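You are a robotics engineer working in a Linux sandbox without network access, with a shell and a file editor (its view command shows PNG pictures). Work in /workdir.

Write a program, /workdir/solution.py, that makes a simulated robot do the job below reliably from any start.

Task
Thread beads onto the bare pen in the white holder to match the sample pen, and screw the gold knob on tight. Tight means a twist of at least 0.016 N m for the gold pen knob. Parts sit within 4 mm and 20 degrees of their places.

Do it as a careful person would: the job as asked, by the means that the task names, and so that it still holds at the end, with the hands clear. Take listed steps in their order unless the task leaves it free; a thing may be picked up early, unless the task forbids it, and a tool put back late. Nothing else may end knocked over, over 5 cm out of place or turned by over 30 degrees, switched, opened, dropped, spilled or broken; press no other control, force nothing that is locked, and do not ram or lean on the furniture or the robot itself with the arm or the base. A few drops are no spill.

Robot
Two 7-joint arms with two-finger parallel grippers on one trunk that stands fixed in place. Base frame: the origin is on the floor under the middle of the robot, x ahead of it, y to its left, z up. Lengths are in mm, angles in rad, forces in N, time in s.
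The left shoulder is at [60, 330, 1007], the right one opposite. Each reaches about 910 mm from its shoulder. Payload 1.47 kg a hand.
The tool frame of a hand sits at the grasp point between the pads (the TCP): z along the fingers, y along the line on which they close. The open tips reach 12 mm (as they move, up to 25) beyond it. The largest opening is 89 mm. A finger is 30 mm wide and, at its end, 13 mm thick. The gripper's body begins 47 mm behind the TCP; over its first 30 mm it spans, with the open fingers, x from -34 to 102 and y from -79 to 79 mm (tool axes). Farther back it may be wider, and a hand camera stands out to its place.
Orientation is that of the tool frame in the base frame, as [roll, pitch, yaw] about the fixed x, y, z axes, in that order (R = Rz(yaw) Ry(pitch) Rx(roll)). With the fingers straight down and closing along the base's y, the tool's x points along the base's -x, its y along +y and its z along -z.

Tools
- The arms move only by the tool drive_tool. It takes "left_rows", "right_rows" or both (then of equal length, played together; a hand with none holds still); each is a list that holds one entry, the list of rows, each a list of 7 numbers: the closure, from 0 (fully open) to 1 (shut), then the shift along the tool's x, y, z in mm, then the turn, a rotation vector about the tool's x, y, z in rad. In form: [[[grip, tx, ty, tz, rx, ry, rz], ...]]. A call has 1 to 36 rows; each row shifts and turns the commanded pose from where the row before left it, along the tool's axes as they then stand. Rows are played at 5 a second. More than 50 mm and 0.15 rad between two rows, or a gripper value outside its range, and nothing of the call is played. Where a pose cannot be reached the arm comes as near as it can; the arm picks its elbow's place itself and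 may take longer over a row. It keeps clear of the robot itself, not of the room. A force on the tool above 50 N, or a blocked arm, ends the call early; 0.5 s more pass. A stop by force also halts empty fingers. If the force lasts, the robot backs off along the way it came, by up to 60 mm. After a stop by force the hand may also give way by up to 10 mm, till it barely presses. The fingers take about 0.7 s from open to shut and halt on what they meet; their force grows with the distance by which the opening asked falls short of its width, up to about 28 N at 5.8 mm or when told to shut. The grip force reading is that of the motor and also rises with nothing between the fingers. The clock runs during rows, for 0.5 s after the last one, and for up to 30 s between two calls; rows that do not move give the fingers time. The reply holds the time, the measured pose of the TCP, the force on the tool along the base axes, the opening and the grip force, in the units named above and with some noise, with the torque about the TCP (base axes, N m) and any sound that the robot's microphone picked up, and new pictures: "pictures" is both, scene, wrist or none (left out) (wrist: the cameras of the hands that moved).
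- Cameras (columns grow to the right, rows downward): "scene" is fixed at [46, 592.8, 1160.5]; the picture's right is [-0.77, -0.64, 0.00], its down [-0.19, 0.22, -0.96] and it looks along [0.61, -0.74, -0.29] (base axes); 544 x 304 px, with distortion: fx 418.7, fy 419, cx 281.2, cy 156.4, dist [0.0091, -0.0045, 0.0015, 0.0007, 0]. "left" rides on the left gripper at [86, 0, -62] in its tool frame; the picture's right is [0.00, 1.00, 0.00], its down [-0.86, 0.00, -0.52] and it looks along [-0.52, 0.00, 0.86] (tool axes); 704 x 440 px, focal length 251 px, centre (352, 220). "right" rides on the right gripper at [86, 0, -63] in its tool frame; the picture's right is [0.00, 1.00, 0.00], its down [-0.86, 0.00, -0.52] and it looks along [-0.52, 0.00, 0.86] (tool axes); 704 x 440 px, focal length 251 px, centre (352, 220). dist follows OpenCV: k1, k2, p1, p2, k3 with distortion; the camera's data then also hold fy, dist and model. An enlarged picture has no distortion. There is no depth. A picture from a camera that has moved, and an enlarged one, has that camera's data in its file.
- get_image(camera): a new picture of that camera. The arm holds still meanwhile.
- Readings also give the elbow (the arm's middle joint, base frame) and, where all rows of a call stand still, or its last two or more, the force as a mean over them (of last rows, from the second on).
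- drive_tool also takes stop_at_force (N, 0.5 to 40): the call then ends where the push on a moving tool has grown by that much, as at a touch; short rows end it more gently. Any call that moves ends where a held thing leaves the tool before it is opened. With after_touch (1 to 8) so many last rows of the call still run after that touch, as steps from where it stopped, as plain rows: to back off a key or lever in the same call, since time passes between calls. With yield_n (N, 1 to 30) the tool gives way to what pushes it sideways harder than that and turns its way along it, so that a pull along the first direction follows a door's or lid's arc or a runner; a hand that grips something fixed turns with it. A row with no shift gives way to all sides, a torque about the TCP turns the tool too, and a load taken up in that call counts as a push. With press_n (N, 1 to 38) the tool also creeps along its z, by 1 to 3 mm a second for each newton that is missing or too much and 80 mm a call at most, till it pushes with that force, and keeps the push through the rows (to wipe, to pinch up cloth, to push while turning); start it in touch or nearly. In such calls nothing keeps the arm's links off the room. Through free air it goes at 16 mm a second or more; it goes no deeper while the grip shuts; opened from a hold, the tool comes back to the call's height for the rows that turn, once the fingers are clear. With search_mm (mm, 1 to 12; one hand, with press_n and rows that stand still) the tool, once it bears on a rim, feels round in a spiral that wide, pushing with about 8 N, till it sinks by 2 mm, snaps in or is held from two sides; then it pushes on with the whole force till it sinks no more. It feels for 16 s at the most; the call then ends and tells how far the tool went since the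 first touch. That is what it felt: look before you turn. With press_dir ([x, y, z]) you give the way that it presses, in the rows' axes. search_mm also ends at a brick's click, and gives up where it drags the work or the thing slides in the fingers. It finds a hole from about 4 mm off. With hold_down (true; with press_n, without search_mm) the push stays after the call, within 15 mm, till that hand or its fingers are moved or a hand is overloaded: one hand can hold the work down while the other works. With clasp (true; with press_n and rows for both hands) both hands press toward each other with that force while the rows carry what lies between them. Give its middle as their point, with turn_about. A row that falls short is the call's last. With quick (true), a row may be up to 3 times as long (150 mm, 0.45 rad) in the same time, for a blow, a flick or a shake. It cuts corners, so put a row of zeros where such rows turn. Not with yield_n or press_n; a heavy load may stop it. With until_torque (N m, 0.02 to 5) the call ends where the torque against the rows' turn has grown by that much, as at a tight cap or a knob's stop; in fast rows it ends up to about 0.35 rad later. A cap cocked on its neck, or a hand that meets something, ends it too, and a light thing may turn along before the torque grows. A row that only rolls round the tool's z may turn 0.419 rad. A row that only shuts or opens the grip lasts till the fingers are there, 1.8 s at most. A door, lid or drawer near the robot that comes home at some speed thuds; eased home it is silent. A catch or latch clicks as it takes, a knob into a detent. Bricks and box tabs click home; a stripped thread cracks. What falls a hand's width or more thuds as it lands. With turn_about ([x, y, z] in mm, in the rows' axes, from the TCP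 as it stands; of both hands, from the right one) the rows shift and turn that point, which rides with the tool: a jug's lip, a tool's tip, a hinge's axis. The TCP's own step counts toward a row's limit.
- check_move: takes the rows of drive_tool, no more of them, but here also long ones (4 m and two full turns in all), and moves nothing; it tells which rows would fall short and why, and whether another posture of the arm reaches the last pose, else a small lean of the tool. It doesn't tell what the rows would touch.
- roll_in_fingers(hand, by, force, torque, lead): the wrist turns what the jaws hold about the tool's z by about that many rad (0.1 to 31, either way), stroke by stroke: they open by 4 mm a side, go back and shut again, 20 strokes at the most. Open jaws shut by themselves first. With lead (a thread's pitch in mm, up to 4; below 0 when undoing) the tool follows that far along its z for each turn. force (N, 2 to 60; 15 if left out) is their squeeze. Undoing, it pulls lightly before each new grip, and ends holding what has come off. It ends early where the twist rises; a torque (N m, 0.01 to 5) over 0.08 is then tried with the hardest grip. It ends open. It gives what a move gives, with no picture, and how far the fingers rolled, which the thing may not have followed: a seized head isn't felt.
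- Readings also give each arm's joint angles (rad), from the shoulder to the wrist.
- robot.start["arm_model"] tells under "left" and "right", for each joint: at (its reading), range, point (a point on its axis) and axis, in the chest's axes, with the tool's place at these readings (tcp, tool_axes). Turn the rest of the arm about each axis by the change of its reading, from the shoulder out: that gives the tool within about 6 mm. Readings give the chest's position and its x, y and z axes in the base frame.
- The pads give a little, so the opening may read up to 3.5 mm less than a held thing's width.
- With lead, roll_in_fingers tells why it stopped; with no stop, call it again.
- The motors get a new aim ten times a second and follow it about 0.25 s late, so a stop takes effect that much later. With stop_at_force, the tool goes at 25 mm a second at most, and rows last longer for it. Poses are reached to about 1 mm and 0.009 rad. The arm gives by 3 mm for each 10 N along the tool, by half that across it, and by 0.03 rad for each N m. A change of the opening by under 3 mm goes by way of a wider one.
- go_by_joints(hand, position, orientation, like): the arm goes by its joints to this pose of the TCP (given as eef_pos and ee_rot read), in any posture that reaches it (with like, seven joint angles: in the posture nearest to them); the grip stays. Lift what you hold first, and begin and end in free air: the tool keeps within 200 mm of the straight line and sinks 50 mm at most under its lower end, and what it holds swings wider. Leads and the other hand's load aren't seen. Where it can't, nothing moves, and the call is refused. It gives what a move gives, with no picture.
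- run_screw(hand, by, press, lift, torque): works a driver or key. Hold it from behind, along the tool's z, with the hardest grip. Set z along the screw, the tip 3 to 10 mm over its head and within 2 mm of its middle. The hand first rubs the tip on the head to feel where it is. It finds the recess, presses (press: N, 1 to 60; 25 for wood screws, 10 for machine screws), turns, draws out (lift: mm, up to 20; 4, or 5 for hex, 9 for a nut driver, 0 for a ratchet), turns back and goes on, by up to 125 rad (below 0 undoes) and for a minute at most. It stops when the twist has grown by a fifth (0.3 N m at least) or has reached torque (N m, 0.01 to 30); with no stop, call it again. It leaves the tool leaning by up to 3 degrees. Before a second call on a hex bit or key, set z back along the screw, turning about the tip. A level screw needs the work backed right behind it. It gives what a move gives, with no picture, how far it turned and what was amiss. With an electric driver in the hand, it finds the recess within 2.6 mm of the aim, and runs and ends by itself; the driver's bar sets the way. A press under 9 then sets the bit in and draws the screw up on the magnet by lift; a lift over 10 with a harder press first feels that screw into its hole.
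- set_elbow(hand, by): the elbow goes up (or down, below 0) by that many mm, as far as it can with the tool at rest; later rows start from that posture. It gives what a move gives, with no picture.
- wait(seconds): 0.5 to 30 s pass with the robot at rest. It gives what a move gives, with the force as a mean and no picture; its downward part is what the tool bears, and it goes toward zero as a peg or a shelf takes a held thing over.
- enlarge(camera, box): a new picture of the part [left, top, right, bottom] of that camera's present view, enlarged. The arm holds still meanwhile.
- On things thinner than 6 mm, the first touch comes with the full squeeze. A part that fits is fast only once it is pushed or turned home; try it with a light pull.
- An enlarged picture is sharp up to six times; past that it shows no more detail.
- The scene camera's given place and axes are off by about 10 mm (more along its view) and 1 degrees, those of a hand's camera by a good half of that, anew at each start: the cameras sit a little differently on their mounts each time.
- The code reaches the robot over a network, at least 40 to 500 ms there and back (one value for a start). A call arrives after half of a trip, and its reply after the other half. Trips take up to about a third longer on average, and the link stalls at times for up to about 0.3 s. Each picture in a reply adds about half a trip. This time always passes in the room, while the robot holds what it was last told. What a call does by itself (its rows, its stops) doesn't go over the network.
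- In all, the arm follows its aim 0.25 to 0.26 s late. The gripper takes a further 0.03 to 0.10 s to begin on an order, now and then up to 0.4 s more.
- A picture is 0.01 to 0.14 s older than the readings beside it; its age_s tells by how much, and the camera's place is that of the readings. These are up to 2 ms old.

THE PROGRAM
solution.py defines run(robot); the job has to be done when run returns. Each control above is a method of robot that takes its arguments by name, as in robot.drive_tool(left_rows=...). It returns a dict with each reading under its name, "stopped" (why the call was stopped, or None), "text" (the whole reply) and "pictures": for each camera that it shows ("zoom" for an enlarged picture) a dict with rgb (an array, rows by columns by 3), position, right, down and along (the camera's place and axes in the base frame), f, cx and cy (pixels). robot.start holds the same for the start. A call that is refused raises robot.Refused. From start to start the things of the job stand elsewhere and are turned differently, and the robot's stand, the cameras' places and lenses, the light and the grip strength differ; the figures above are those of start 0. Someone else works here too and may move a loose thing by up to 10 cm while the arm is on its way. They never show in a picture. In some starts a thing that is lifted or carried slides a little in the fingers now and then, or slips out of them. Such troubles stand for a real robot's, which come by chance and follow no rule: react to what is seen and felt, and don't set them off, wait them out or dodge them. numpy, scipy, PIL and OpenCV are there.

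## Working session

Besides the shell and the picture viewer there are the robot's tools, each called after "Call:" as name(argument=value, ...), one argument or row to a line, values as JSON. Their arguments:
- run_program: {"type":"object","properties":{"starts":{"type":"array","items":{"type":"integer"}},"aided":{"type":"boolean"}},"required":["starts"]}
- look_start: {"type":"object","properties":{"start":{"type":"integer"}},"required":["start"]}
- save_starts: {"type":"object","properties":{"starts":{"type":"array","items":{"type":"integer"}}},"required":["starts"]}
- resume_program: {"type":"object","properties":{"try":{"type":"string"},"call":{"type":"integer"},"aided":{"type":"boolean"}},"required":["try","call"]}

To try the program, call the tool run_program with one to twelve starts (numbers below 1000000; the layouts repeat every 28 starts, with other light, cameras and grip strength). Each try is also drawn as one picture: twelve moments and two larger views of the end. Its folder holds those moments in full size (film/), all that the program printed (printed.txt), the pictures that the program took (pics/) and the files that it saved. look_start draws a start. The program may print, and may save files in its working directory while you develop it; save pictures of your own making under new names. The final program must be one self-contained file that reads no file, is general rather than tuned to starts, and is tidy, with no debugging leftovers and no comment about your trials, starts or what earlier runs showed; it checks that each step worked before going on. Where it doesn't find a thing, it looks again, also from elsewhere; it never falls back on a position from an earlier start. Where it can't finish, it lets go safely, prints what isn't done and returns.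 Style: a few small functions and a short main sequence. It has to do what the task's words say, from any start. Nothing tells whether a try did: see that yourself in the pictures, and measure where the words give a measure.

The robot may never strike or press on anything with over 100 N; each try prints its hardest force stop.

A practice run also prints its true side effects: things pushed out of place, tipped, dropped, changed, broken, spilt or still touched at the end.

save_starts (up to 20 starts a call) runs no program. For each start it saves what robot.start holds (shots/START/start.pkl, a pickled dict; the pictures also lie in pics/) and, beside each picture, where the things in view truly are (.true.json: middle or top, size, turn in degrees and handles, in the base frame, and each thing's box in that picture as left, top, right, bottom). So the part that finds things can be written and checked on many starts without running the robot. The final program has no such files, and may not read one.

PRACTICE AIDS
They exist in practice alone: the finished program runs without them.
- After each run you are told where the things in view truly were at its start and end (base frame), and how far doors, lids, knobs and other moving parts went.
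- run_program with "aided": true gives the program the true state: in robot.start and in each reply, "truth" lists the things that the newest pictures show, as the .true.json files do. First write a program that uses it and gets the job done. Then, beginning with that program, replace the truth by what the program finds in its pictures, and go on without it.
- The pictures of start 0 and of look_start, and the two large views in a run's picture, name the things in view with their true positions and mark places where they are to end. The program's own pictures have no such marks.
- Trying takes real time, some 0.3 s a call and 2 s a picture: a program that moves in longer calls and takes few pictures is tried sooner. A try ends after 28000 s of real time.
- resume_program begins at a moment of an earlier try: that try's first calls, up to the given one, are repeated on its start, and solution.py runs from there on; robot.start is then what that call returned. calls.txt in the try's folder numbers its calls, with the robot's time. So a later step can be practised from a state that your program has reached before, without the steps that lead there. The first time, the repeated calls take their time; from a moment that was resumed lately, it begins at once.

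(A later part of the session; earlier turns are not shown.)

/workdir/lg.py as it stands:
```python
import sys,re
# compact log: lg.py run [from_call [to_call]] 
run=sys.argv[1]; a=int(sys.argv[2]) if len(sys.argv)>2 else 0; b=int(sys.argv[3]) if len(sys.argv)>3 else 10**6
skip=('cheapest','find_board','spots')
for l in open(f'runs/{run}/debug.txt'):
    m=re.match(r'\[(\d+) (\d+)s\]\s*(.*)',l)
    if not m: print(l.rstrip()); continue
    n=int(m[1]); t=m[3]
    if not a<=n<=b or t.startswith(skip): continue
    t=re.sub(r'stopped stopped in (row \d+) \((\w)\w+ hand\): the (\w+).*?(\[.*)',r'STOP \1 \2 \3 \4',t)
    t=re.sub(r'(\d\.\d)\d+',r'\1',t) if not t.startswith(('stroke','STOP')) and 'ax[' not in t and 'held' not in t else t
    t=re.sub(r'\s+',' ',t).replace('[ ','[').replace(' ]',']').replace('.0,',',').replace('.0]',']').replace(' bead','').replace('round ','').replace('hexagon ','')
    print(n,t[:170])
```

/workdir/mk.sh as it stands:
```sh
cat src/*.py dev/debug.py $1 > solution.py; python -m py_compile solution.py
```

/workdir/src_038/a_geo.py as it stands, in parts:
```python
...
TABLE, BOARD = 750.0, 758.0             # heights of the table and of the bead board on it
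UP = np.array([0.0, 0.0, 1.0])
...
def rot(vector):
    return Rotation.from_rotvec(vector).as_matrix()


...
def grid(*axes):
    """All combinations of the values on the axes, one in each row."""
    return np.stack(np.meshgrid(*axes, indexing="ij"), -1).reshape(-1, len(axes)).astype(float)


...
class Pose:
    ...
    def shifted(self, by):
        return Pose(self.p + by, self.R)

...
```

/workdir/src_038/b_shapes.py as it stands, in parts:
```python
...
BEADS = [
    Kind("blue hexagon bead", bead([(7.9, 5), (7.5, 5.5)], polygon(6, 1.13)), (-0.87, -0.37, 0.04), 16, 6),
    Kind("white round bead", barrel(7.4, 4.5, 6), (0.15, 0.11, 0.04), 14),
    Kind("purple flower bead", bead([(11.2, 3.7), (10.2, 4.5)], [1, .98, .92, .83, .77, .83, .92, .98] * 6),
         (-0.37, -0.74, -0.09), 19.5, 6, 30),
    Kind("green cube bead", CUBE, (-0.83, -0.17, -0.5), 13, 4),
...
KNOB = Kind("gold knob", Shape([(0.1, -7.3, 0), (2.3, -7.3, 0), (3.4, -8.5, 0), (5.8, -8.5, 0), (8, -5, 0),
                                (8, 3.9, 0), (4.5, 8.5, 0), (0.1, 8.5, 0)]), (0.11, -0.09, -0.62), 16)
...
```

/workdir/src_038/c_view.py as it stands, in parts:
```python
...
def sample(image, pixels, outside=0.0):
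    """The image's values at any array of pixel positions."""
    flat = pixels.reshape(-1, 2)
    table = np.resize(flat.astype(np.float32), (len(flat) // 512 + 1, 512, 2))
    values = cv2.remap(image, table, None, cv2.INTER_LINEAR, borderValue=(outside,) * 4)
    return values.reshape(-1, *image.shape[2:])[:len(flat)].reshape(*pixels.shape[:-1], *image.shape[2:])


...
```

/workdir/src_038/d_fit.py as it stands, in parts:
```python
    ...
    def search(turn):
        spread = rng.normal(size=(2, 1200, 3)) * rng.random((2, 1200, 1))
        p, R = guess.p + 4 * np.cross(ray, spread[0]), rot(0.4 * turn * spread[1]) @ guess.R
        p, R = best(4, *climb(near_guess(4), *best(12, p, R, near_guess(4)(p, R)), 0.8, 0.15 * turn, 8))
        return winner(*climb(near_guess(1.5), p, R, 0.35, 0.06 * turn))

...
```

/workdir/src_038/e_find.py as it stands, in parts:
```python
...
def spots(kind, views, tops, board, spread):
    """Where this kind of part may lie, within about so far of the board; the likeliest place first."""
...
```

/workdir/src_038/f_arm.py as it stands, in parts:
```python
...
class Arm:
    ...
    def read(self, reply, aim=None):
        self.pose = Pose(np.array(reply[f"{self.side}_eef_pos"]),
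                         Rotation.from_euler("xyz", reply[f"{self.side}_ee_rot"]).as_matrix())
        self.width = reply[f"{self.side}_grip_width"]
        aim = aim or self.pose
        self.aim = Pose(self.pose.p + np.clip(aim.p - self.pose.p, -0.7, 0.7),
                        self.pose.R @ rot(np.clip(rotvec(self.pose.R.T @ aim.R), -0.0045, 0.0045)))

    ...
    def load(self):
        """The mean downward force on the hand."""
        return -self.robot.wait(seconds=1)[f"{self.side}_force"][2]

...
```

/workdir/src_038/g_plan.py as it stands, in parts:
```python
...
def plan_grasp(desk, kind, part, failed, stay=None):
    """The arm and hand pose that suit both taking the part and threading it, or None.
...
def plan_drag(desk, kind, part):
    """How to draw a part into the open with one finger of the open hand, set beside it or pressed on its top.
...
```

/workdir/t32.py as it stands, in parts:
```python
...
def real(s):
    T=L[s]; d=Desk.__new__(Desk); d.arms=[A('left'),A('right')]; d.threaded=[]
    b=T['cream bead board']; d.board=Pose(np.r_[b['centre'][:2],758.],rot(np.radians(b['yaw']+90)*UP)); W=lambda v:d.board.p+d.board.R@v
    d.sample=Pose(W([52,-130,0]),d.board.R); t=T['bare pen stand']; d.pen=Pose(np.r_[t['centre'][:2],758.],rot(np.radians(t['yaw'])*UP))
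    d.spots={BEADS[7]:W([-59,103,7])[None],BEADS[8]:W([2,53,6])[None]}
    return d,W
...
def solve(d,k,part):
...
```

View /workdir/runs/039_start149/film.png

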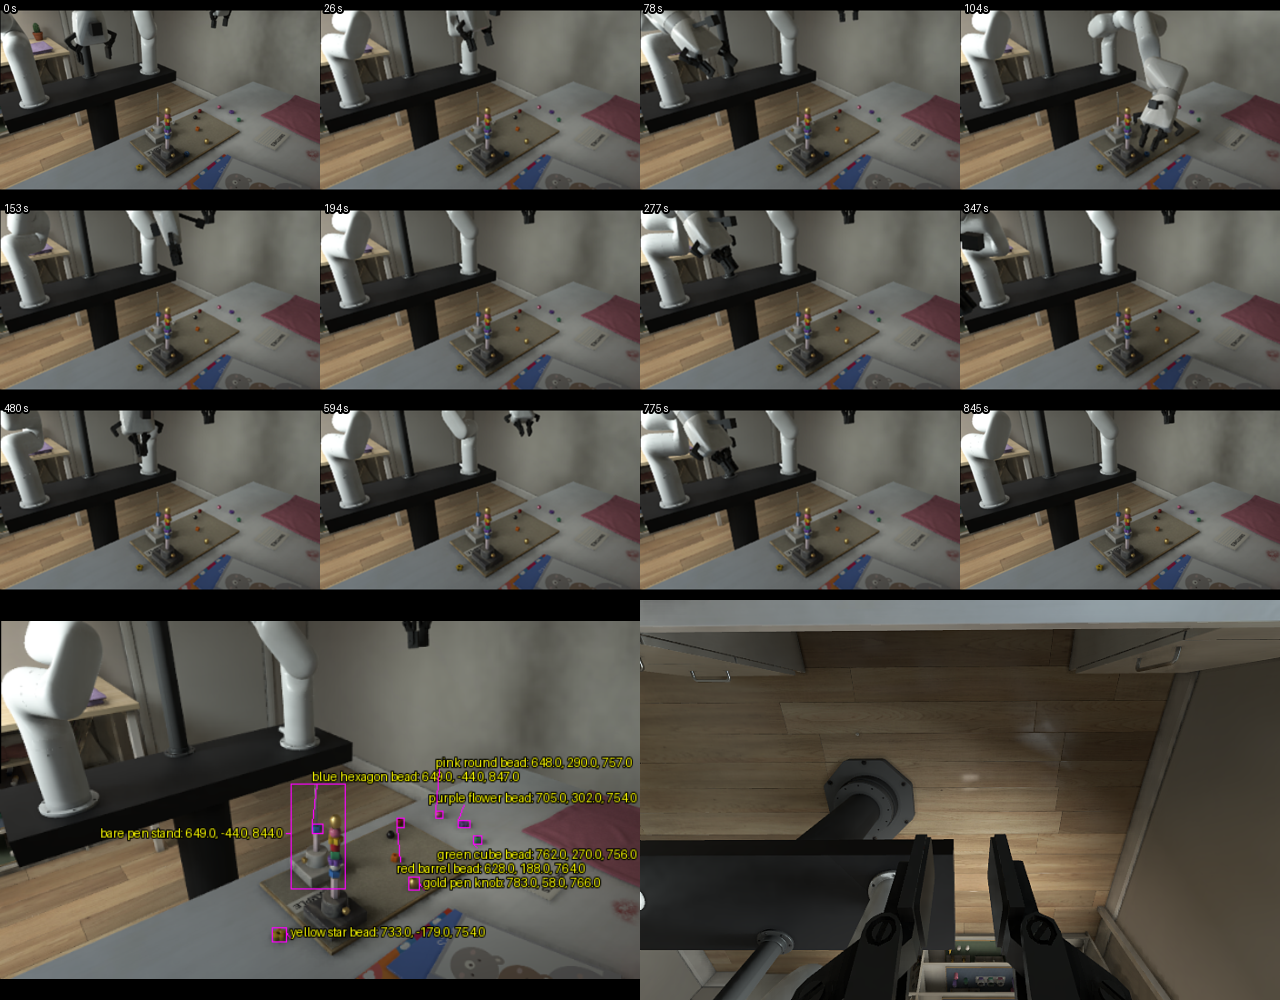

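```bash
cd /workdir && cat > t40.py <<'EOF'
import re,glob,os
for r in sorted(glob.glob('runs/0[23]*')):
    f=r+'/debug.txt'
    if not os.path.exists(f) or r[5:8] in('035','036','037','038'): continue
    L=open(f).read().split('\n'); last=None; ev=None; kind=None
    for l in L:
        m=re.match(r'\[(\d+) (\d+)s\]\s*(.*)',l)
        if not m: continue
        n,t,s=int(m[1]),int(m[2]),m[3]
        if s.startswith('plan'): kind=s.split()[1]; pl=s
        if s.startswith('width') :
            if ev: print(ev,'(no relocate)'); ev=None
            last=(n,t,re.search(r'at \[(.*)\]',s)[1].split(),s.split()[1],s.split()[4],s.split()[5]); 
        if ('thud' in s or 'the held' in s) and last and not ev and last!='done':
            ev=f"{r[5:]} {kind} {last[3]} grip call {last[0]} at {[round(float(x)) for x in last[2]]} w {last[4]} F {last[5]} -> +{n-last[0]} calls +{t-last[1]}s {'thud' if 'thud' in s else 'left'} {re.search(r'tilt [-0-9.]+ hold [-0-9.]+',pl)[0] if 'hold' in pl else ''}"; last=None
        if ev and s.startswith('at_rest'):
            print(ev,'found',re.search(r'\[(.*?)\]',s)[1]); ev=None
    if ev: print(ev,'LOST')
EOF
python t40.py
```

```text
022_start10 blue left grip call 44 at [690, 179, 788] w 15.70 F 9.80 -> +1 calls +3s left tilt 45.00 hold 2.54 found 695.19 186.65 763.5 
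022_start10 blue left grip call 59 at [688, 191, 787] w 15.80 F 8.00 -> +35 calls +48s thud tilt 45.00 hold 2.54 found 596.69 111.58 763.5 
022_start14 yellow left grip call 183 at [524, 37, 783] w 20.40 F 10.10 -> +2 calls +5s thud tilt 0.00 hold 3.93 found 531.96  49.78 762.5 
022_start14 pink left grip call 271 at [704, 277, 776] w 15.90 F 9.40 -> +1 calls +2s left tilt 5.00 hold 5.59 found 716.13 275.69 758.58
022_start27 red left grip call 192 at [496, -175, 787] w 13.60 F 15.10 -> +43 calls +89s thud tilt 25.00 hold 4.00 found 782.1  -55.35 757.28
023_start0 gold left grip call 278 at [550, -137, 781] w 15.80 F 18.50 -> +150 calls +271s thud tilt 65.00 hold 4.63 LOST
023_start10 gold left grip call 517 at [752, 21, 941] w 13.00 F 2.90 -> +1 calls +4s left tilt 45.00 hold 4.00 (no relocate)
023_start10 gold left grip call 522 at [753, 23, 938] w 13.30 F 3.20 -> +1 calls +3s left tilt 45.00 hold 4.00 (no relocate)
027_start10 red left grip call 178 at [549, 6, 786] w 13.60 F 10.20 -> +1 calls +3s thud tilt 45.00 hold 3.88 found 529.31  27.42 764.5 
027_start10 red left grip call 234 at [522, 33, 787] w 13.90 F 10.00 -> +2 calls +5s thud tilt 45.00 hold 3.88 LOST
027_start17 yellow right grip call 221 at [587, -69, 775] w 20.80 F 13.80 -> +4 calls +7s left tilt 0.00 hold 3.93 found  653.9  -197.69  762.5 
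027_start17 pink left grip call 320 at [688, 198, 779] w 16.00 F 12.70 -> +2 calls +6s thud tilt 45.00 hold 4.00 LOST
027_start21 green left grip call 146 at [705, 269, 778] w 12.80 F 14.50 -> +2 calls +11s thud tilt 45.00 hold 3.85 LOST
027_start4 yellow left grip call 265 at [535, -14, 779] w 20.80 F 14.30 -> +2 calls +4s thud tilt 15.00 hold 2.98 found 622.01 159.68 762.5 
031_start64 yellow left grip call 212 at [702, -37, 788] w 20.20 F 9.90 -> +1 calls +3s left tilt 30.00 hold 2.60 found 706.17 -34.2  762.5 
031_start66 green left grip call 146 at [659, 251, 779] w 12.70 F 14.70 -> +1 calls +2s left tilt 45.00 hold 3.85 found 588.28 170.41 764.64
031_start77 green left grip call 199 at [709, 267, 779] w 13.40 F 16.60 -> +1 calls +3s thud tilt 40.00 hold 3.89 found 863.61 268.2  756.5 
031_start77 green left grip call 256 at [855, 269, 780] w 12.70 F 14.20 -> +48 calls +63s thud tilt 45.00 hold 3.85 found 885.11 -21.41 756.5 
032_start71 white left grip call 84 at [498, -181, 780] w 14.40 F 16.40 -> +2 calls +6s thud tilt 65.00 hold 3.14 found  576.98 -194.09  764.  
032_start71 red right grip call 232 at [637, 43, 786] w 14.00 F 16.20 -> +1 calls +2s left tilt 10.00 hold 4.45 found 639.27  40.54 764.5 
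032_start71 red right grip call 250 at [642, 41, 788] w 14.10 F 15.50 -> +1 calls +3s left tilt 20.00 hold 4.00 found 607.67  58.5  764.5 
032_start71 red right grip call 306 at [610, 62, 786] w 13.30 F 16.60 -> +2 calls +6s thud tilt 10.00 hold 4.45 found  616.48 -147.65  765.3 
032_start80 green right grip call 145 at [607, 167, 781] w 13.10 F 15.10 -> +2 calls +5s thud tilt 35.00 hold 3.98 found 493.97 160.81 756.5 
032_start80 yellow right grip call 263 at [660, -274, 780] w 20.40 F 11.10 -> +1 calls +2s left tilt 15.00 hold 2.98 found  652.74 -279.48  754.5 
032_start93 green left grip call 151 at [763, 268, 780] w 13.20 F 14.50 -> +1 calls +3s left tilt 25.00 hold 4.00 found 908.94 183.87 756.76
034_start113 green right grip call 114 at [615, 215, 779] w 19.20 F 11.20 -> +33 calls +50s left tilt 35.00 hold 3.98 (no relocate)
034_start116 red left grip call 351 at [748, 60, 789] w 13.90 F 12.90 -> +1 calls +3s thud tilt 25.00 hold 4.00 found 722.89  70.34 765.29
034_start121 purple left grip call 120 at [713, 304, 779] w 19.20 F 11.30 -> +1 calls +2s thud tilt 15.00 hold 2.91 LOST
034_start126 yellow left grip call 213 at [524, 36, 784] w 20.10 F 13.80 -> +11 calls +16s left tilt 0.00 hold 3.93 found 533.88  55.36 762.5 
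039_start143 green left grip call 148 at [502, 185, 777] w 12.80 F 14.30 -> +1 calls +3s thud tilt 5.00 hold 4.98 LOST
039_start149 white right grip call 87 at [632, 50, 788] w 14.30 F 12.40 -> +2 calls +5s thud tilt 15.00 hold 4.00 LOST
```

```bash
cd /workdir && cat > solution.py <<'EOF'
import numpy as np
from scipy.spatial.transform import Rotation
def run(robot):
    s='right'; g=1.0
    r=robot.drive_tool(right_rows=[[[g,0,0,0,0,0,0]]]); print(r['time_s'],r[s+'_grip_width'],r[s+'_gripper_force'])
    R=Rotation.from_euler('xyz',r[s+'_ee_rot']).as_matrix(); up=(R.T@[0,0,32.]).tolist()
    r=robot.drive_tool(right_rows=[[[g,*up,0,0,0]]*7]); print(r['time_s'],r[s+'_grip_width'],r[s+'_gripper_force'],r['stopped'])
    for k in range(4):
        d=(R.T@[0,-20.*(-1)**k,0]).tolist()
        r=robot.drive_tool(right_rows=[[[g,*d,0,0,0]]*5]); print(r['time_s'],r[s+'_grip_width'],r[s+'_gripper_force'],r['stopped'],[l for l in r['text'].split('\n') if 'heard' in l])
EOF
```

```text
(no output)
```

Call:
resume_program(
  try="039_start149",
  call=86,
)

```text
start 149: the program ran to its end; ended at 173 s after 6 calls; force stops 0; side effects: bead white on the floor; picture: runs/040_start149/film.png
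truly, at the start (base frame, mm): bare pen stand middle [649.0, -44.0, 844.0], turned 176.0 degrees; blue hexagon bead middle [785.0, -36.0, 763.0], turned -159.0 degrees; white round bead middle [629.0, 45.0, 764.0], turned 142.0 degrees; purple flower bead middle [705.0, 302.0, 754.0], turned 84.0 degrees; green cube bead middle [762.0, 270.0, 756.0], turned 54.0 degrees; red barrel bead middle [628.0, 188.0, 764.0], turned 22.0 degrees; yellow star bead middle [733.0, -179.0, 754.0], turned 22.0 degrees; pink round bead middle [648.0, 290.0, 757.0], turned -118.0 degrees; gold pen knob middle [783.0, 58.0, 766.0], turned 94.0 degrees; finished sample pen middle [762.0, -95.0, 849.0], turned -90.0 degrees; cream bead board middle [710.0, 35.0, 754.0], turned -90.0 degrees; black round bead middle [651.0, 138.0, 765.0], turned -67.0 degrees; orange cube bead middle [712.0, 88.0, 764.0], turned 25.0 degrees
truly, at the end (base frame, mm): bare pen stand middle [649.0, -44.0, 844.0], turned 176.0 degrees; blue hexagon bead middle [649.0, -44.0, 847.0], turned -154.0 degrees; white round bead middle [-554.0, -84.0, 7.0], turned 141.0 degrees; purple flower bead middle [705.0, 302.0, 754.0], turned 84.0 degrees; green cube bead middle [762.0, 270.0, 756.0], turned 54.0 degrees; red barrel bead middle [628.0, 188.0, 764.0], turned 22.0 degrees; yellow star bead middle [733.0, -179.0, 754.0], turned 22.0 degrees; pink round bead middle [648.0, 290.0, 757.0], turned -118.0 degrees; gold pen knob middle [783.0, 58.0, 766.0], turned 94.0 degrees; black round bead middle [651.0, 138.0, 765.0], turned -67.0 degrees; orange cube bead middle [712.0, 88.0, 764.0], turned 25.0 degrees; cream bead board middle [710.0, 35.0, 754.0], turned -90.0 degrees; finished sample pen middle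 [762.0, -95.0, 849.0], turned -90.0 degrees; purple exercise book middle [980.0, -8.0, 760.0], turned -85.0 degrees; swatch card middle [900.0, 273.0, 751.0], turned -86.0 degrees; plastic sticker wallet middle [1003.0, 24.0, 764.0], turned -72.0 degrees
162.8 14.3 24.4
165.2 14.3 25.1 None
167.7 0.1 20.3 stopped in row 5 (right hand): the held thing left the tool; the commanded pose is now the measured one ['heard: thud, thud, thud, thud']
169.5 0.1 20.4 None []
171.4 0.1 20.7 None []
173.3 0.1 20.5 None []
```

```bash
cd /workdir && python lg.py 039_start144 | grep -v "^[0-9]* \(locate\|follow\|rod_tip\|track\|width\|held\|posture\)" | cut -c1-150 | head -100
```

```text
0 SURVEY {'pens': True}
34 find_pens -> [669.19 4.25 757.55] ax[0. 0.01 1.] [723.87 -103.54 757.17] ax[-0. -0.01 1.] 
38 beads_on -> blu whi pur gre red yel pin 
43 at_rest -> [580.48 -13.54 763.5] ax[-0. 0. 1.] 
43 plan blue 0 cost 7.92 tilt 15.00 hold 3.76 held [-11. -0. 21.24] roll 0.40
50 at_rest -> [582.12 -12.65 763.5] ax[-0. -0. 1.] 
50 plan blue 0 cost 7.99 tilt 15.00 hold 3.76 held [-11. -0. 21.24] roll 0.41
64 depth 26.3 26.0
71 beads_on -> blu 
76 at_rest -> [606.76 -216.46 756.] ax[-0. -0. -1.] 
76 plan white 1 cost 7.10 tilt 20.00 hold 3.96 held [-11. -0. 21.04] roll 0.10
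83 at_rest -> [605.27 -217.31 756.] ax[-0. -0. -1.] 
83 plan white 1 cost 7.18 tilt 20.00 hold 3.96 held [-11. 0. 21.04] roll 0.08
97 depth 27.2 27.0
104 beads_on -> blu whi 
109 at_rest -> [717.86 270.22 754.5] ax[0. 0. -1.] 
109 plan purple flower 0 cost 10.74 tilt 15.00 hold 2.91 held [-11. 0. 22.09] roll -0.11
116 at_rest -> [719.38 271. 754.5] ax[0. 0. -1.] 
116 plan purple flower 0 cost 10.87 tilt 15.00 hold 2.91 held [-11. -0. 22.09] roll -0.15
130 depth 23.4 24.0
137 beads_on -> blu whi pur 
142 at_rest -> [574.62 293.91 756.5] ax[0. -0. 1.] 
142 plan green cube 0 cost 7.20 tilt 10.00 hold 4.42 held [-8. -0. 20.58] roll 0.56
147 at_rest -> [573.69 293.42 756.5] ax[-0. 0. -1.] 
147 plan green cube 0 cost 7.26 tilt 10.00 hold 4.42 held [-8. -0. 20.58] roll 0.57
161 depth 30.5 28.0
168 beads_on -> blu whi pur gre 
173 at_rest -> [727.03 14.65 764.5] ax[0. -0. -1.] 
173 plan red barrel 0 cost inf tilt -20.00 hold -4.02 held [-12.4 0. 29.02] roll 1.34
179 STOP row 9 l force [0.2 0.1 -0.1] [-0.01 0.03 0.]
184 at_rest -> [727.23 14.33 764.5] ax[0. -0. -1.] 
184 plan red barrel 0 cost inf tilt -20.00 hold -4.02 held [-12.4 0. 29.02] roll 0.48
190 STOP row 9 l force [0.5 -0.9 0.5] [-0.01 0.05 0.01]
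195 at_rest -> [727.66 14.33 764.5] ax[0. -0. -1.] 
195 plan red barrel 0 cost inf tilt -20.00 hold -4.02 held [-12.4 0. 29.02] roll 1.12
208 SURVEY {'wider': 0}
245 at_rest -> [722.27 18.49 767.19] ax[-0.3 0.65 0.7] 
245 plan red barrel 0 cost inf tilt -10.00 hold -31.74 held [-12.4 0. 56.74] roll 1.67
260 at_rest -> [744.26 69.22 764.5] ax[0. -0. -1.] 
260 plan red barrel 0 cost 8.13 tilt 35.00 hold 4.00 held [-11. 0. 20.99] roll -0.48
265 at_rest -> [743.44 69.65 764.5] ax[0. -0. -1.] 
265 plan red barrel 0 cost 8.14 tilt 35.00 hold 4.00 held [-11. -0. 20.99] roll -0.48
267 STOP row 9 l force [-1.1 -0.5 0.1] [-0.04 -0.01 0.03]
280 depth 27.1 28.0
287 beads_on -> blu whi pur gre red 
292 at_rest -> [532.56 -9.04 754.5] ax[-0. 0. 1.] 
292 plan yellow star 0 cost 10.82 tilt 15.00 hold 2.98 held [-11. 0. 22.02] roll -0.65
297 at_rest -> [532.36 -8.77 754.5] ax[0. -0. -1.] 
297 plan yellow star 0 cost 10.91 tilt 15.00 hold 2.98 held [-11. 0. 22.02] roll -0.68
311 STOP row 6 l force [-0.5 -0.7 0.3] [0.01 -0.01 0.04]
311 depth 1.7 24.0
323 STOP row 9 l force [0.2 0. 0.1] [0. 0.01 -0.02]
323 depth 2.3 24.0
335 STOP row 9 l force [-0.6 0.2 0.] [0.05 0.05 0.01]
335 depth 2.2 24.0
347 STOP row 9 l force [0.1 -0.1 1.1] [-0.01 0.01 0.02]
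347 depth 2.1 24.0
359 depth 24.0 24.0
366 beads_on -> blu whi pur gre red yel 
371 at_rest -> [743.68 181.56 765.] ax[-0. 0. 1.] 
371 plan pink 0 cost 6.24 tilt 15.00 hold 4.51 held [-8. 0. 20.49] roll -0.01
376 at_rest -> [743.25 181.46 765.] ax[-0. -0. -1.] 
376 plan pink 0 cost 6.21 tilt 15.00 hold 4.51 held [-8. -0. 20.49] roll -0.01
390 depth 15.8 17.5
397 beads_on -> blu whi pur gre red yel pin 
402 at_rest -> [548.77 114.89 758.5] ax[0. 0. 1.] 
402 plan gold knob 0 cost 3.16 tilt 20.00 hold 5.25 held [-8. -0. 19.72] roll 0.43
407 at_rest -> [548.1 114.75 758.5] ax[0. 0. 1.] 
407 plan gold knob 0 cost 3.23 tilt 20.00 hold 5.28 held [-8. -0. 19.72] roll 0.40
409 STOP row 9 l force [1. -0.6 -0.6] [-0.01 0.01 0.01]
423 STOP row 8 l force [-1.3 -1.2 0.3] [-0.02 -0.02 -0.03]
423 knob depth 2.0
425 STOP row 5 l force [-0.4 0.3 -1.2] [-0.02 -0.03 0.]
425 caught True 0.3
428 strokes 19.24 left 2.09 25.00
438 stroke turned 0.00 along 0.03 to_go 36.20 askew 0.03 free True firm 0 shift 3.98
445 stroke turned 2.09 along 0.00 to_go 34.11 askew 0.04 free True firm 0 shift 4.45
452 stroke turned 2.10 along 0.00 to_go 32.02 askew 0.04 free True firm 0 shift 4.66
459 stroke turned 2.09 along 0.02 to_go 29.94 askew 0.06 free True firm 0 shift 6.31
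466 stroke turned 2.10 along 0.01 to_go 27.85 askew 0.07 free True firm 0 shift 6.48
473 stroke turned 2.09 along 0.04 to_go 25.80 askew 0.11 free True firm 0 shift 6.63
480 stroke turned 2.10 along 0.01 to_go 23.71 askew 0.11 free True firm 0 shift 6.88
487 stroke turned 2.10 along 0.02 to_go 21.63 askew 0.14 free True firm 0 shift 7.39
494 stroke turned 2.10 along 0.00 to_go 19.54 askew 0.14 free True firm 0 shift 7.43
501 stroke turned 2.10 along 0.00 to_go 17.44 askew 0.14 free True firm 0 shift 8.26
508 stroke turned 2.10 along -0.00 to_go 15.34 askew 0.14 free True firm 0 shift 9.09
515 stroke turned 2.10 along 0.01 to_go 13.26 askew 0.15 free True firm 0 shift 9.45
522 stroke turned 2.09 along 0.01 to_go 11.18 askew 0.16 free True firm 0 shift 9.83
529 stroke turned 2.10 along 0.01 to_go 9.10 askew 0.18 free True firm 0 shift 11.29
536 stroke turned 2.09 along 0.01 to_go 7.02 askew 0.19 free True firm 0 shift 11.95
542 stroke turned 2.10 along 0.02 to_go 4.93 askew 0.21 free True firm 0 shift 12.47
549 stroke turned 2.09 along -0.00 to_go 2.84 askew 0.20 free True firm 0 shift 13.14
555 stroke turned 2.09 along 0.02 to_go 0.76 askew 0.22 free True firm 0 shift 13.42
562 stroke turned 0.75 along -0.02 to_go -0.01 askew 0.20 free True firm 0 shift 14.89
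569 stroke turned 0.69 along 0.03 to_go -0.68 askew 0.23 free True firm 0 shift 13.29
570 STOP row 9 l torque [-1. 0.2 0.] [-0.03 0. 0.03]
576 stroke turned 0.19 along 0.01 to_go -0.86 askew 0.24 free False firm 1 shift 14.14
577 STOP row 4 l torque [0.3 1.1 1.4] [0.01 -0.01 0.01]
582 stroke turned 0.03 along 0.01 to_go -0.88 askew 0.25 free False firm 2 shift 13.98
587 END
```

```bash
cd /workdir && python lg.py 039_start144 173 260 | cut -c1-170; python lg.py 039_start144 298 360 | cut -c1-190; cat z5.py | head -40
```

```text
173 locate red barrel 8.8 0.8 4.9
173 locate -> [727.51 14.39 763.36] ax[-0.01 0.01 1.] 
173 at_rest -> [727.03 14.65 764.5] ax[0. -0. -1.] 
173 plan red barrel 0 cost inf tilt -20.00 hold -4.02 held [-12.4 0. 29.02] roll 1.34
179 STOP row 9 l force [0.2 0.1 -0.1] [-0.01 0.03 0.]
184 locate red barrel 8.7 0.8 4.8
184 locate -> [727.64 14.1 763.5] ax[0.02 -0.04 -1.] 
184 at_rest -> [727.23 14.33 764.5] ax[0. -0. -1.] 
184 plan red barrel 0 cost inf tilt -20.00 hold -4.02 held [-12.4 0. 29.02] roll 0.48
190 STOP row 9 l force [0.5 -0.9 0.5] [-0.01 0.05 0.01]
195 locate red barrel 8.8 0.8 4.8
195 locate -> [727.8 14.25 764.17] ax[0.03 -0.02 -1.] 
195 at_rest -> [727.66 14.33 764.5] ax[0. -0. -1.] 
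195 plan red barrel 0 cost inf tilt -20.00 hold -4.02 held [-12.4 0. 29.02] roll 1.12
208 locate red barrel 0.7 0.0 0.4
208 locate -> None 
208 SURVEY {'wider': 0}
245 locate red barrel 8.3 0.8 5.6
245 locate -> [723.32 20.38 762.79] ax[-0.3 0.64 0.71] 
245 at_rest -> [722.27 18.49 767.19] ax[-0.3 0.65 0.7] 
245 plan red barrel 0 cost inf tilt -10.00 hold -31.74 held [-12.4 0. 56.74] roll 1.67
260 locate red barrel 8.8 0.9 5.1
260 locate -> [743.14 69.82 767.14] ax[-0.01 0.03 1.] 
260 at_rest -> [744.26 69.22 764.5] ax[0. -0. -1.] 
260 plan red barrel 0 cost 8.13 tilt 35.00 hold 4.00 held [-11. 0. 20.99] roll -0.48
300 width left 15.5 -> 20.7 13.8 [0.5 0.1 0.6] at [534.4 -13. 779.8]
307 rod_tip 6.7
307 rod_tip -> [670.2 4.9 931] 
309 follow yellow star 33.9 5.7 2.7
309 follow -> [671.11 9.62 942.07] ax[0. 0.01 1.] 
309 held [-11.01 0. 23.25] [0.26 -0. -0.97] seen [-10.83 -1.97 23.83] [0.26 -0. -0.97]
311 STOP row 6 l force [-0.5 -0.7 0.3] [0.01 -0.01 0.04]
311 depth 1.7 24.0
319 rod_tip 6.9
319 rod_tip -> [670.5 5.1 931] 
321 follow yellow star 34.8 4.7 2.2
321 follow -> [672.1 7.71 941.42] ax[0. 0.01 1.] 
321 held [-11.01 0. 23.25] [0.26 -0. -0.97] seen [-10.82 -2.4 24.09] [0.26 -0. -0.97]
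323 STOP row 9 l force [0.2 0. 0.1] [0. 0.01 -0.02]
323 depth 2.3 24.0
331 rod_tip 7.5
331 rod_tip -> [670.4 5.0 930.9] 
333 follow yellow star 33.6 4.8 2.7
333 follow -> [672.78 5.2 942.63] ax[0. 0.01 1.] 
333 held [-11.01 0. 23.25] [0.26 -0. -0.97] seen [-11.23 -2.65 23.86] [0.26 -0. -0.97]
335 STOP row 9 l force [-0.6 0.2 0.] [0.05 0.05 0.01]
335 depth 2.2 24.0
343 rod_tip 6.8
343 rod_tip -> [670.5 5.0 931.3] 
345 follow yellow star 36.7 3.3 3.6
345 follow -> [673.62 7.15 944.22] ax[0. 0.01 1.] 
345 held [-11.01 0. 23.25] [0.26 -0. -0.97] seen [-11.08 -2.27 23.71] [0.26 -0. -0.97]
347 STOP row 9 l force [0.1 -0.1 1.1] [-0.01 0.01 0.02]
347 depth 2.1 24.0
355 rod_tip 6.7
355 rod_tip -> [670.5 5.0 931.2] 
357 follow yellow star 27.9 3.2 4.6
357 follow -> [670.7 9.91 941.95] ax[0.01 0.01 1.] 
357 held [-11.01 0. 23.25] [0.26 -0. -0.97] seen [-12.72 -2.65 22.22] [0.26 -0. -0.97]
359 depth 24.0 24.0
from rl import *
# z5.py name start:n,n,n ...
ims=[];L=[]
for arg in sys.argv[2:]:
    s,ns=arg.split(':'); ns=[int(n) for n in ns.split(',')]
    run=f'runs/{s}' if '_' in s else sorted(glob.glob(f'runs/*_start{s}'))[-1]
    for (k,v,p,*_),r,t in entries(run,"locate"):
        if v.n in ns: ims.append(vcrop(v,k.shape if r else None,r or Pose(p),float(sys.argv[1]),200,.7)); L.append(f'{s[-5:]}:{v.n}')
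    for (k,v,g),r,t in entries(run,'follow'):
        if v.n in ns: ims.append(vcrop(v,k.shape,r,15,200)); L.append(f'{s[-5:]}:{v.n}')
    for (vs,pen),r,t in entries(run,'rod_tip'):
        if vs[-1].n in ns:
            for v in vs: ims.append(vcrop(v,ROD_END,Pose(r if r is not None else pen.at(TIP_Z),pen.R),9,200)); L.append(f'{s[-5:]}:{v.n}')
mont(ims,7,labels=L)
```

```bash
cd /workdir && python z5.py 18 039_start144:297,307,309,321,333,345,357,173,245,260
```

```text
(no output)
```

View /workdir/pics/m1.png

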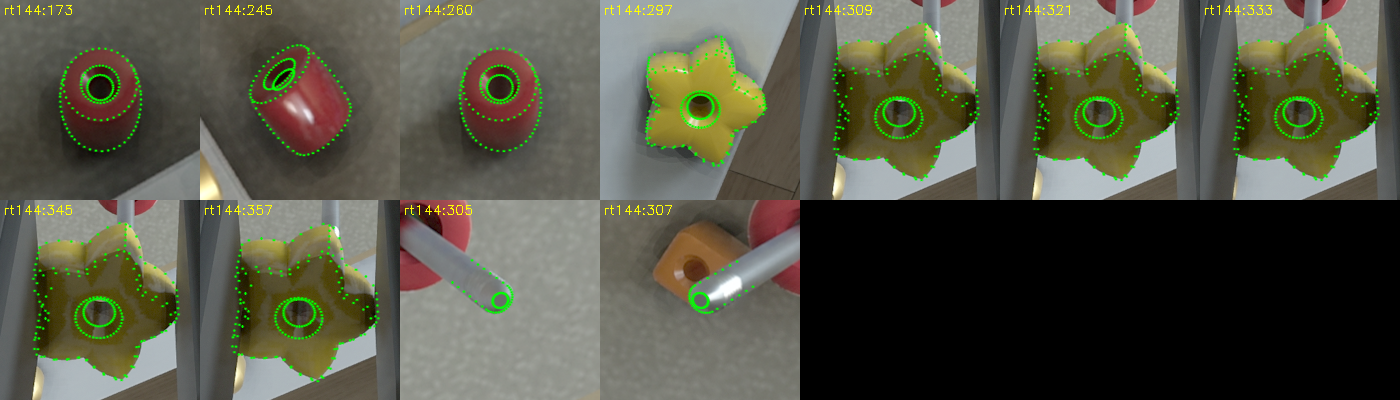

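```bash
cd /workdir && awk -F'[][ ]' '$2>=173 && $2<=260' runs/039_start144/debug.txt | grep -i "cheap\|stopped\|OFF\|posture" | cut -c1-150; cat dev/topdrag.py; cat t32.py | head -50; sed -n 174,212p runs/039_start144/calls.txt | tr '\n' ';'
```

```text
[173 335s]    cheapest inf 0
[173 335s]    cheapest 59.19 0
[179 349s]    stopped stopped in row 9 (left hand): the force on the tool changed by as much [ 0.2  0.1 -0.1] [-0.01  0.03  0.  ]
[184 358s]    cheapest inf 0
[184 358s]    cheapest 59.28 0
[190 372s]    stopped stopped in row 9 (left hand): the force on the tool changed by as much [ 0.5 -0.9  0.5] [-0.01  0.05  0.01]
[195 380s]    cheapest inf 0
[195 380s]    cheapest 59.34 0
[245 473s]    cheapest inf 0
[245 473s]    cheapest 49.50 0
[260 506s]    cheapest 8.13 0

_ch = cheapest
def cheapest(arms, costs, p, R):
    if len(p) > 4000 and _S.get('top') is not None:
        costs += 1e3 * (np.arange(len(p)) % 9 == 0) + 1e2 * (abs(np.degrees(np.arccos(-R[:, 2, 2])) - _S['top']) > 3)
    return _ch(arms, costs, p, R)
def _run(robot):
    desk = Desk(robot)
    desk.survey(BEADS + [KNOB], pens=True)
    for kind, tilt in zip(BEADS[:7] + [KNOB] + BEADS[:7], [25, 35, 45, 16, 0, 8, 25, 35, 55, 8, 16, 45, 35, 45, 0]):
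        part = at_rest(kind, [find(desk, kind)], desk.board); _S['top'] = tilt
        name = kind.name.replace('gold', 'gold pen'); t0 = _S['truth'][name]
        arm, start, way, press = plan_drag(desk, kind, part)
        drag(desk, kind, part); f = _S['last'][arm.side + '_force']
        for v in islice(desk.views_of(desk.spots[kind][0], 25, 35, 2), 1): pass
        t1 = _S['truth'][name]; d = np.array(t1['centre']) - t0['centre']
        print(kind.name[:4], 'tilt', round(np.degrees(np.arccos(-start.axis[2]))), 'way', (start.R.T @ way).round(1), press, 'err', (part.p - t0['centre']).round(1), 'moved', round(d @ way), 'across', round(d @ np.cross(UP, way)), 'tilts', t0['tilt'], t1['tilt'], 'expected', round((desk.spots[kind][0] - part.p) @ way))
        desk.spots[kind] = np.array([t1['centre']], float)
    for arm in desk.arms: arm.park()
from t23 import *
def real(s):
    T=L[s]; d=Desk.__new__(Desk); d.arms=[A('left'),A('right')]; d.threaded=[]
    b=T['cream bead board']; d.board=Pose(np.r_[b['centre'][:2],758.],rot(np.radians(b['yaw']+90)*UP)); W=lambda v:d.board.p+d.board.R@v
    d.sample=Pose(W([52,-130,0]),d.board.R); t=T['bare pen stand']; d.pen=Pose(np.r_[t['centre'][:2],758.],rot(np.radians(t['yaw'])*UP))
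    d.spots={BEADS[7]:W([-59,103,7])[None],BEADS[8]:W([2,53,6])[None]}
    return d,W
def case(seed,cat):
    g=np.random.default_rng(seed); s=g.integers(28); d,W=real(s); i=g.integers(8); k=(BEADS[:7]+[KNOB])[i]; d.threaded=BEADS[:i]
    for q in (BEADS[:7]+[KNOB])[i+1:]: d.spots[q]=np.array([L[s][tn(q)]['centre']],float)
    lying=g.random()<(0.1 if k.shape.height<10 else 0.5)
    R=rot(g.uniform(0,6.3)*UP)@rot([np.pi/2*lying,0,0]); pts=k.shape.points@R.T
    while 1:
        if cat=='edge':
            n=np.array([[1,0,0],[0,1,0],[0,-1,0],[-1,0,0]][g.choice(4,p=[.35,.4,.15,.1])]); u=g.uniform(-1,1,3)*[100,175,0]*(1-abs(n))
            p=W(u+n*[100,175,0]); n=d.board.R@n; p=p+n*(-(pts@n).min()+g.uniform(0,3))
        elif cat=='holder':
            pen=d.pen if g.random()<.65 else d.sample; n=np.array([[1,0,0],[0,1,0],[0,-1,0],[-1,0,0]][g.integers(4)]); u=g.uniform(-33,33,3)*[1,1,0]*(1-abs(n))
            p=pen.p+pen.R@(u+35*n); n=pen.R@n; p=p+n*(-(pts@n).min()+g.uniform(0,6))
        else:
            p=np.array(L[s][tn(k)]['centre'],float)+g.normal(0,85,3)
        if p[0]>d.board.p[0]-120 and all(length((p-q[0])[:2])>22 for q in d.spots.values()) and all(abs(((p-q.p)@q.R)[:2]).max()>40 for q in(d.pen,d.sample)) and (cat=='edge' or not 0<off_board(d.board,p,2)<2+k.shape.radius): break
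    p[2]=(TABLE if off_board(d.board,p)>0 else BOARD)-pts[:,2].min(); d.spots[k]=p[None]
    return d,k,Pose(p,R)
def solve(d,k,part):
    o=''
    for step in range(4):
        if plan_grasp(d,k,part,[]): return o+'g'
        D=plan_drag(d,k,part)
        if not D: return o+'X'
        w=D[2] if len(D)>2 else D[1].R[:,1]*np.sign((D[1].p-part.p)@D[1].R[:,1])
        o+='t' if (D[1].p[2]+(D[1].R@[-15,0,12])[2])>max(part.p[2]+2,BOARD+1.1*(part.p[2]>BOARD-3)) else 's'
        part=part.shifted(w*(DRAG-3)); part.p[2]+=(TABLE if off_board(d.board,part.p)>0 else BOARD)-underside(k,part); d.spots[k]=part.p[None]
    return o+'X'
if __name__=='__main__':
  from collections import Counter
  for cat in sys.argv[2:]:
    C=Counter(); bad=[]; t=time.time()
    for seed in range(int(sys.argv[1])):
        d,k,part=case(seed,cat); r=solve(d,k,part); C[r]+=1
        if r[-1]=='X': bad.append(f'{seed}:{r}:{k.name[:3]}{part.p[:2].round()} pen{(part.p-d.pen.p)[:2].round()} sam{(part.p-d.sample.p)[:2].round()} bd{(part.p-d.board.p)[:2].round()} ax{abs(part.axis[2]):.0f}')
    print(cat,dict(C),'%.0fs'%(time.time()-t)); print('\n'.join(bad[:14]),flush=True)
174 337.9 s drive_tool;175 340.3 s go_by_joints;176 341.9 s wait;177 344.4 s drive_tool;178 346.5 s drive_tool;179 349.4 s drive_tool;180 352.0 s drive_tool;181 355.2 s go_by_joints;182 356.6 s wait;183 357.8 s drive_tool;184 358.2 s enlarge;185 360.9 s drive_tool;186 363.5 s go_by_joints;187 365.1 s wait;188 367.4 s drive_tool;189 368.9 s drive_tool;190 371.8 s drive_tool;191 374.4 s drive_tool;192 376.8 s go_by_joints;193 378.2 s wait;194 379.5 s drive_tool;195 380.0 s enlarge;196 382.5 s drive_tool;197 384.9 s go_by_joints;198 386.5 s wait;199 388.8 s drive_tool;200 390.4 s drive_tool;201 393.2 s drive_tool;202 397.9 s drive_tool;203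 399.0 s drive_tool;204 401.6 s drive_tool;205 403.9 s go_by_joints;206 405.4 s wait;207 406.7 s drive_tool;208 407.1 s enlarge;209 409.0 s drive_tool;210 411.9 s go_by_joints;211 413.3 s wait;212 413.8 s enlarge;
```

```bash
cd /workdir && for r in runs/0[23]*; do [ -f $r/debug.txt ] && { x=$(grep -A2 "plan .* cost inf" $r/debug.txt | grep "plan\|cheapest" | sed -E 's/\[([0-9]+) [0-9]+s\] +/\1:/; s/ (bead|barrel|hexagon|round|star|flower|cube)//g; s/tilt.*//' | tr '\n' ' '); [ -n "$x" ] && echo "$(basename $r) L$(( ${r##*start} % 28 )) $x" | cut -c1-330; }; done
```

```text
021_start12 L12 61:plan white 0 cost inf  
021_start3 L3 78:plan white 0 cost inf  
022_start0 L0 263:plan gold knob 0 cost inf  263:cheapest inf 0 263:cheapest 33.48 1 301:plan gold knob 0 cost inf  301:cheapest inf 0 301:cheapest 33.21 1 338:plan gold knob 0 cost inf  338:cheapest inf 0 338:cheapest 33.95 1 376:plan gold knob 0 cost inf  376:cheapest inf 0 376:cheapest 34.34 1 414:plan gold knob 0 cost inf  4
022_start15 L15 89:plan white 0 cost inf  89:cheapest inf 0 89:cheapest 45.25 0 
022_start27 L27 277:plan red 0 cost inf  277:cheapest inf 0 277:cheapest inf 0 
022_start4 L4 177:plan red 0 cost inf  177:cheapest inf 0 177:cheapest 33.46 0 213:plan red 0 cost inf  213:cheapest inf 0 213:cheapest 24.42 0 
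022_start7 L7 235:plan blue 0 cost inf  235:cheapest inf 0 235:cheapest 39.90 0 270:plan blue 0 cost inf  270:cheapest inf 0 270:cheapest 40.05 0 278:plan blue 0 cost inf  278:cheapest inf 0 278:cheapest 39.88 0 287:plan blue 0 cost inf  287:cheapest inf 0 287:cheapest 39.88 0 296:plan blue 0 cost inf  296:cheapest inf 0 296:che
023_start15 L15 116:plan white 0 cost inf  116:cheapest inf 0 126:plan white 0 cost inf  126:cheapest inf 0 126:cheapest 16.69 0 304:plan white 0 cost inf  304:cheapest inf 0 304:cheapest 14.26 0 791:plan white 0 cost inf  791:cheapest inf 0 791:cheapest 14.25 0 969:plan white 0 cost inf  969:cheapest inf 0 969:cheapest 14.98 0 
023_start4 L4 174:plan red 0 cost inf  174:cheapest inf 0 174:cheapest 32.15 0 
027_start4 L4 174:plan red 0 cost inf  174:cheapest inf 0 174:cheapest 30.12 0 
031_start65 L9 43:plan blue 0 cost inf  43:cheapest inf 0 43:cheapest inf 0 
031_start77 L21 367:plan green 0 cost inf  367:cheapest inf 0 367:cheapest inf 0 
032_start71 L15 359:plan red 0 cost inf  359:cheapest inf 0 359:cheapest 24.35 0 
032_start93 L9 199:plan green 0 cost inf  199:cheapest inf 0 199:cheapest inf 0 
034_start116 L4 330:plan red 0 cost inf  330:cheapest inf 0 330:cheapest 30.32 0 
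035_start121 L9 45:plan purple 0 cost inf  45:cheapest inf 0 45:cheapest inf 0 
037_start121 L9 45:plan purple 0 cost inf  45:cheapest inf 0 45:cheapest 55.76 0 97:plan purple 0 cost inf  97:cheapest inf 0 97:cheapest 33.37 0 
039_start144 L4 173:plan red 0 cost inf  173:cheapest inf 0 173:cheapest 59.19 0 184:plan red 0 cost inf  184:cheapest inf 0 184:cheapest 59.28 0 195:plan red 0 cost inf  195:cheapest inf 0 195:cheapest 59.34 0 245:plan red 0 cost inf  245:cheapest inf 0 245:cheapest 49.50 0 
039_start150 L10 53:plan blue 0 cost inf  53:cheapest inf 0 53:cheapest inf 0 
```

```bash
cd /workdir && cat t23.py | head -20; cat > t41.py <<'EOF'
from t32 import *
import sys
d,W=real(4)
d.pen=Pose(np.array([669.2,4.25,757.5]),rot(np.radians(1)*UP)); d.sample=Pose(np.array([723.9,-103.5,757.2])); d.board=Pose(np.array([672,26.5,758.]))
d.spots={BEADS[7]:np.array([[607,126,765.]]),BEADS[8]:np.array([[674,79,764.]]),BEADS[5]:np.array([[531,-11,754.]]),BEADS[6]:np.array([[742,181,765.]]),KNOB:np.array([[547,114,759.]])}
d.threaded=BEADS[:4]; k=BEADS[4]; part=Pose(np.array([727.0,14.6,764.5])); d.spots[k]=part.p[None]
import t23
G=plan_drag.__globals__; ch=G['cheapest']
def spy(arms,costs,p,R):
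    c=np.array(costs); heading, tilt, side, turn = grid(range(0, 360, 10), [0, 8, 16, 25, 35, 45, 55], [-1, 1], range(-45, 360, 45)).T
    if len(p)==len(heading):
        for name,m in(('beside',turn<0),('top',turn>=0)):
            cc=np.where(m,c,np.inf)
            for f in np.argsort(cc,None)[:6]:
                a,i=np.unravel_index(f,cc.shape); print(name,a,cc[a,i].round(1),heading[i],tilt[i],side[i],turn[i])
    return ch(arms,costs,p,R)
G['cheapest']=spy
print(plan_grasp(d,k,part,[])); r=plan_drag(d,k,part); print(r[2:])
EOF
sh mk.sh; python t41.py
```

```text
from ev import *
class A(Arm):
    def __init__(s,side):
        s.side,s.sign=side,1 if side=='left' else -1; s.shoulder=np.array([60,330*s.sign,1007])
L=pickle.load(open('cache/layouts.pkl','rb'))
def rel(s,n):
    b=L[s]['cream bead board']; return ((np.array(L[s][n]['centre'])-b['centre'])@rot(np.radians(b['yaw']+90)*UP))*[1,1,0]
def layout(seed):
    g=np.random.default_rng(seed); d=Desk.__new__(Desk); d.arms=[A('left'),A('right')]; d.threaded=[]
    b=L[g.integers(28)]['cream bead board']; d.board=Pose(np.r_[b['centre'][:2],758.],rot(np.radians(b['yaw']+90)*UP))
    W=lambda v:d.board.p+d.board.R@v
    d.sample=Pose(W([52,-130,0]),d.board.R)
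    while 1:
        p=W(rel(g.integers(28),'bare pen stand')+g.uniform(-10,10,3)*[1,1,0])
        if length(p-d.sample.p)>90 and p[0]<820 and off_board(d.board,p,12)==0: break
    d.pen=Pose(p,rot(g.uniform(0,6.3)*UP)); parts={}; d.spots={BEADS[7]:W([-59,103,7])[None],BEADS[8]:W([2,53,6])[None]}
    for k in BEADS[:7]+[KNOB]:
        while 1:
            p=W(rel(g.integers(28),tn(k))+g.uniform(-15,15,3)*[1,1,0])
            if p[0]<800 and p[0]>460 and all(length((p-q[0])[:2])>30 for q in d.spots.values()) and all(length((p-q.p)[:2])>59 for q in(d.pen,d.sample)) and not 0<off_board(d.board,p,3)<3+k.shape.radius: break
None
beside 0 47.4 330.0 25.0 -1.0 -45.0
beside 1 inf 350.0 45.0 1.0 90.0
beside 1 inf 350.0 45.0 1.0 135.0
beside 1 inf 350.0 45.0 1.0 180.0
beside 1 inf 350.0 45.0 1.0 225.0
beside 1 inf 350.0 45.0 1.0 270.0
top 0 59.1 290.0 55.0 -1.0 90.0
top 0 60.5 290.0 45.0 -1.0 90.0
top 0 61.9 350.0 25.0 -1.0 0.0
top 0 62.6 300.0 55.0 -1.0 45.0
top 0 63.1 300.0 35.0 -1.0 90.0
top 0 63.1 300.0 45.0 -1.0 45.0
(array([0.5 , 0.87, 0.  ]), 0)
```

```bash
cd /workdir && cat > t42.py <<'EOF'
# every layout with small variations: how is each part got?
from t32 import *
import sys
from collections import Counter
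def case2(s,i,seed):
    g=np.random.default_rng(seed*1000+s*10+i); d,W=real(s); k=(BEADS[:7]+[KNOB])[i]; d.threaded=BEADS[:i]
    st=g.uniform(-1,1,3)*[6,6,0]; j=lambda a=4:g.uniform(-a,a,3)*[1,1,0]+st
    d.board=d.board.shifted(st); d.sample=d.sample.shifted(j(2)); d.pen=Pose(d.pen.p+j(),rot(g.uniform(-.2,.2)*UP)@d.pen.R)
    d.spots={q:p+st for q,p in d.spots.items()}
    for q in (BEADS[:7]+[KNOB])[i:]: d.spots[q]=np.array([L[s][tn(q)]['centre']],float)+j()
    t=L[s][tn(k)]; R=rot(np.radians(t['yaw']+g.uniform(-20,20))*UP)
    if t['tilt']>60: R=R@rot([np.pi/2,0,0])
    p=d.spots[k][0]; p[2]=(TABLE if t['centre'][2]-k.shape.height/2<754 else BOARD)-(k.shape.points@R[2]).min()
    return d,k,Pose(p,R)
if __name__=='__main__':
  n=int(sys.argv[1])
  todo=[tuple(map(int,a.split(':'))) for a in sys.argv[2:]] or [(s,i) for s in range(28) for i in range(8)]
  for s,i in todo:
    C=Counter(solve(*case2(s,i,seed)) for seed in range(n))
    if set(C)!={'g'} or sys.argv[2:]: print(s,i,(BEADS[:7]+[KNOB])[i].name,dict(C),flush=True)
EOF
python -c "
import pickle;L=pickle.load(open('cache/layouts.pkl','rb'));print(L[4]['red barrel bead'],L[4]['bare pen stand'])"; time python t42.py 6
```

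```text
{'name': 'red barrel bead', 'centre': [726.0, 13.0, 764.0], 'size': [14.0, 14.0, 13.0], 'yaw': -5.0, 'tilt': 0, 'foot_top_z': [758.0, 771.0], 'box': [144, 240, 159, 252]} {'name': 'bare pen stand', 'centre': [669.0, 4.0, 844.0], 'size': [70.0, 70.0, 172.0], 'yaw': -89.0, 'tilt': 0, 'foot_top_z': [758.0, 930.0], 'box': [0, 190, 164, 302]}
2 4 red barrel bead {'g': 5, 'stg': 1}
4 4 red barrel bead {'g': 1, 'tg': 2, 'sg': 3}
14 4 red barrel bead {'sg': 3, 'g': 3}
20 4 red barrel bead {'g': 5, 'tg': 1}
25 5 yellow star bead {'sg': 2, 'g': 4}
real	7m49.459s
user	6m45.103s
sys	1m2.593s
```

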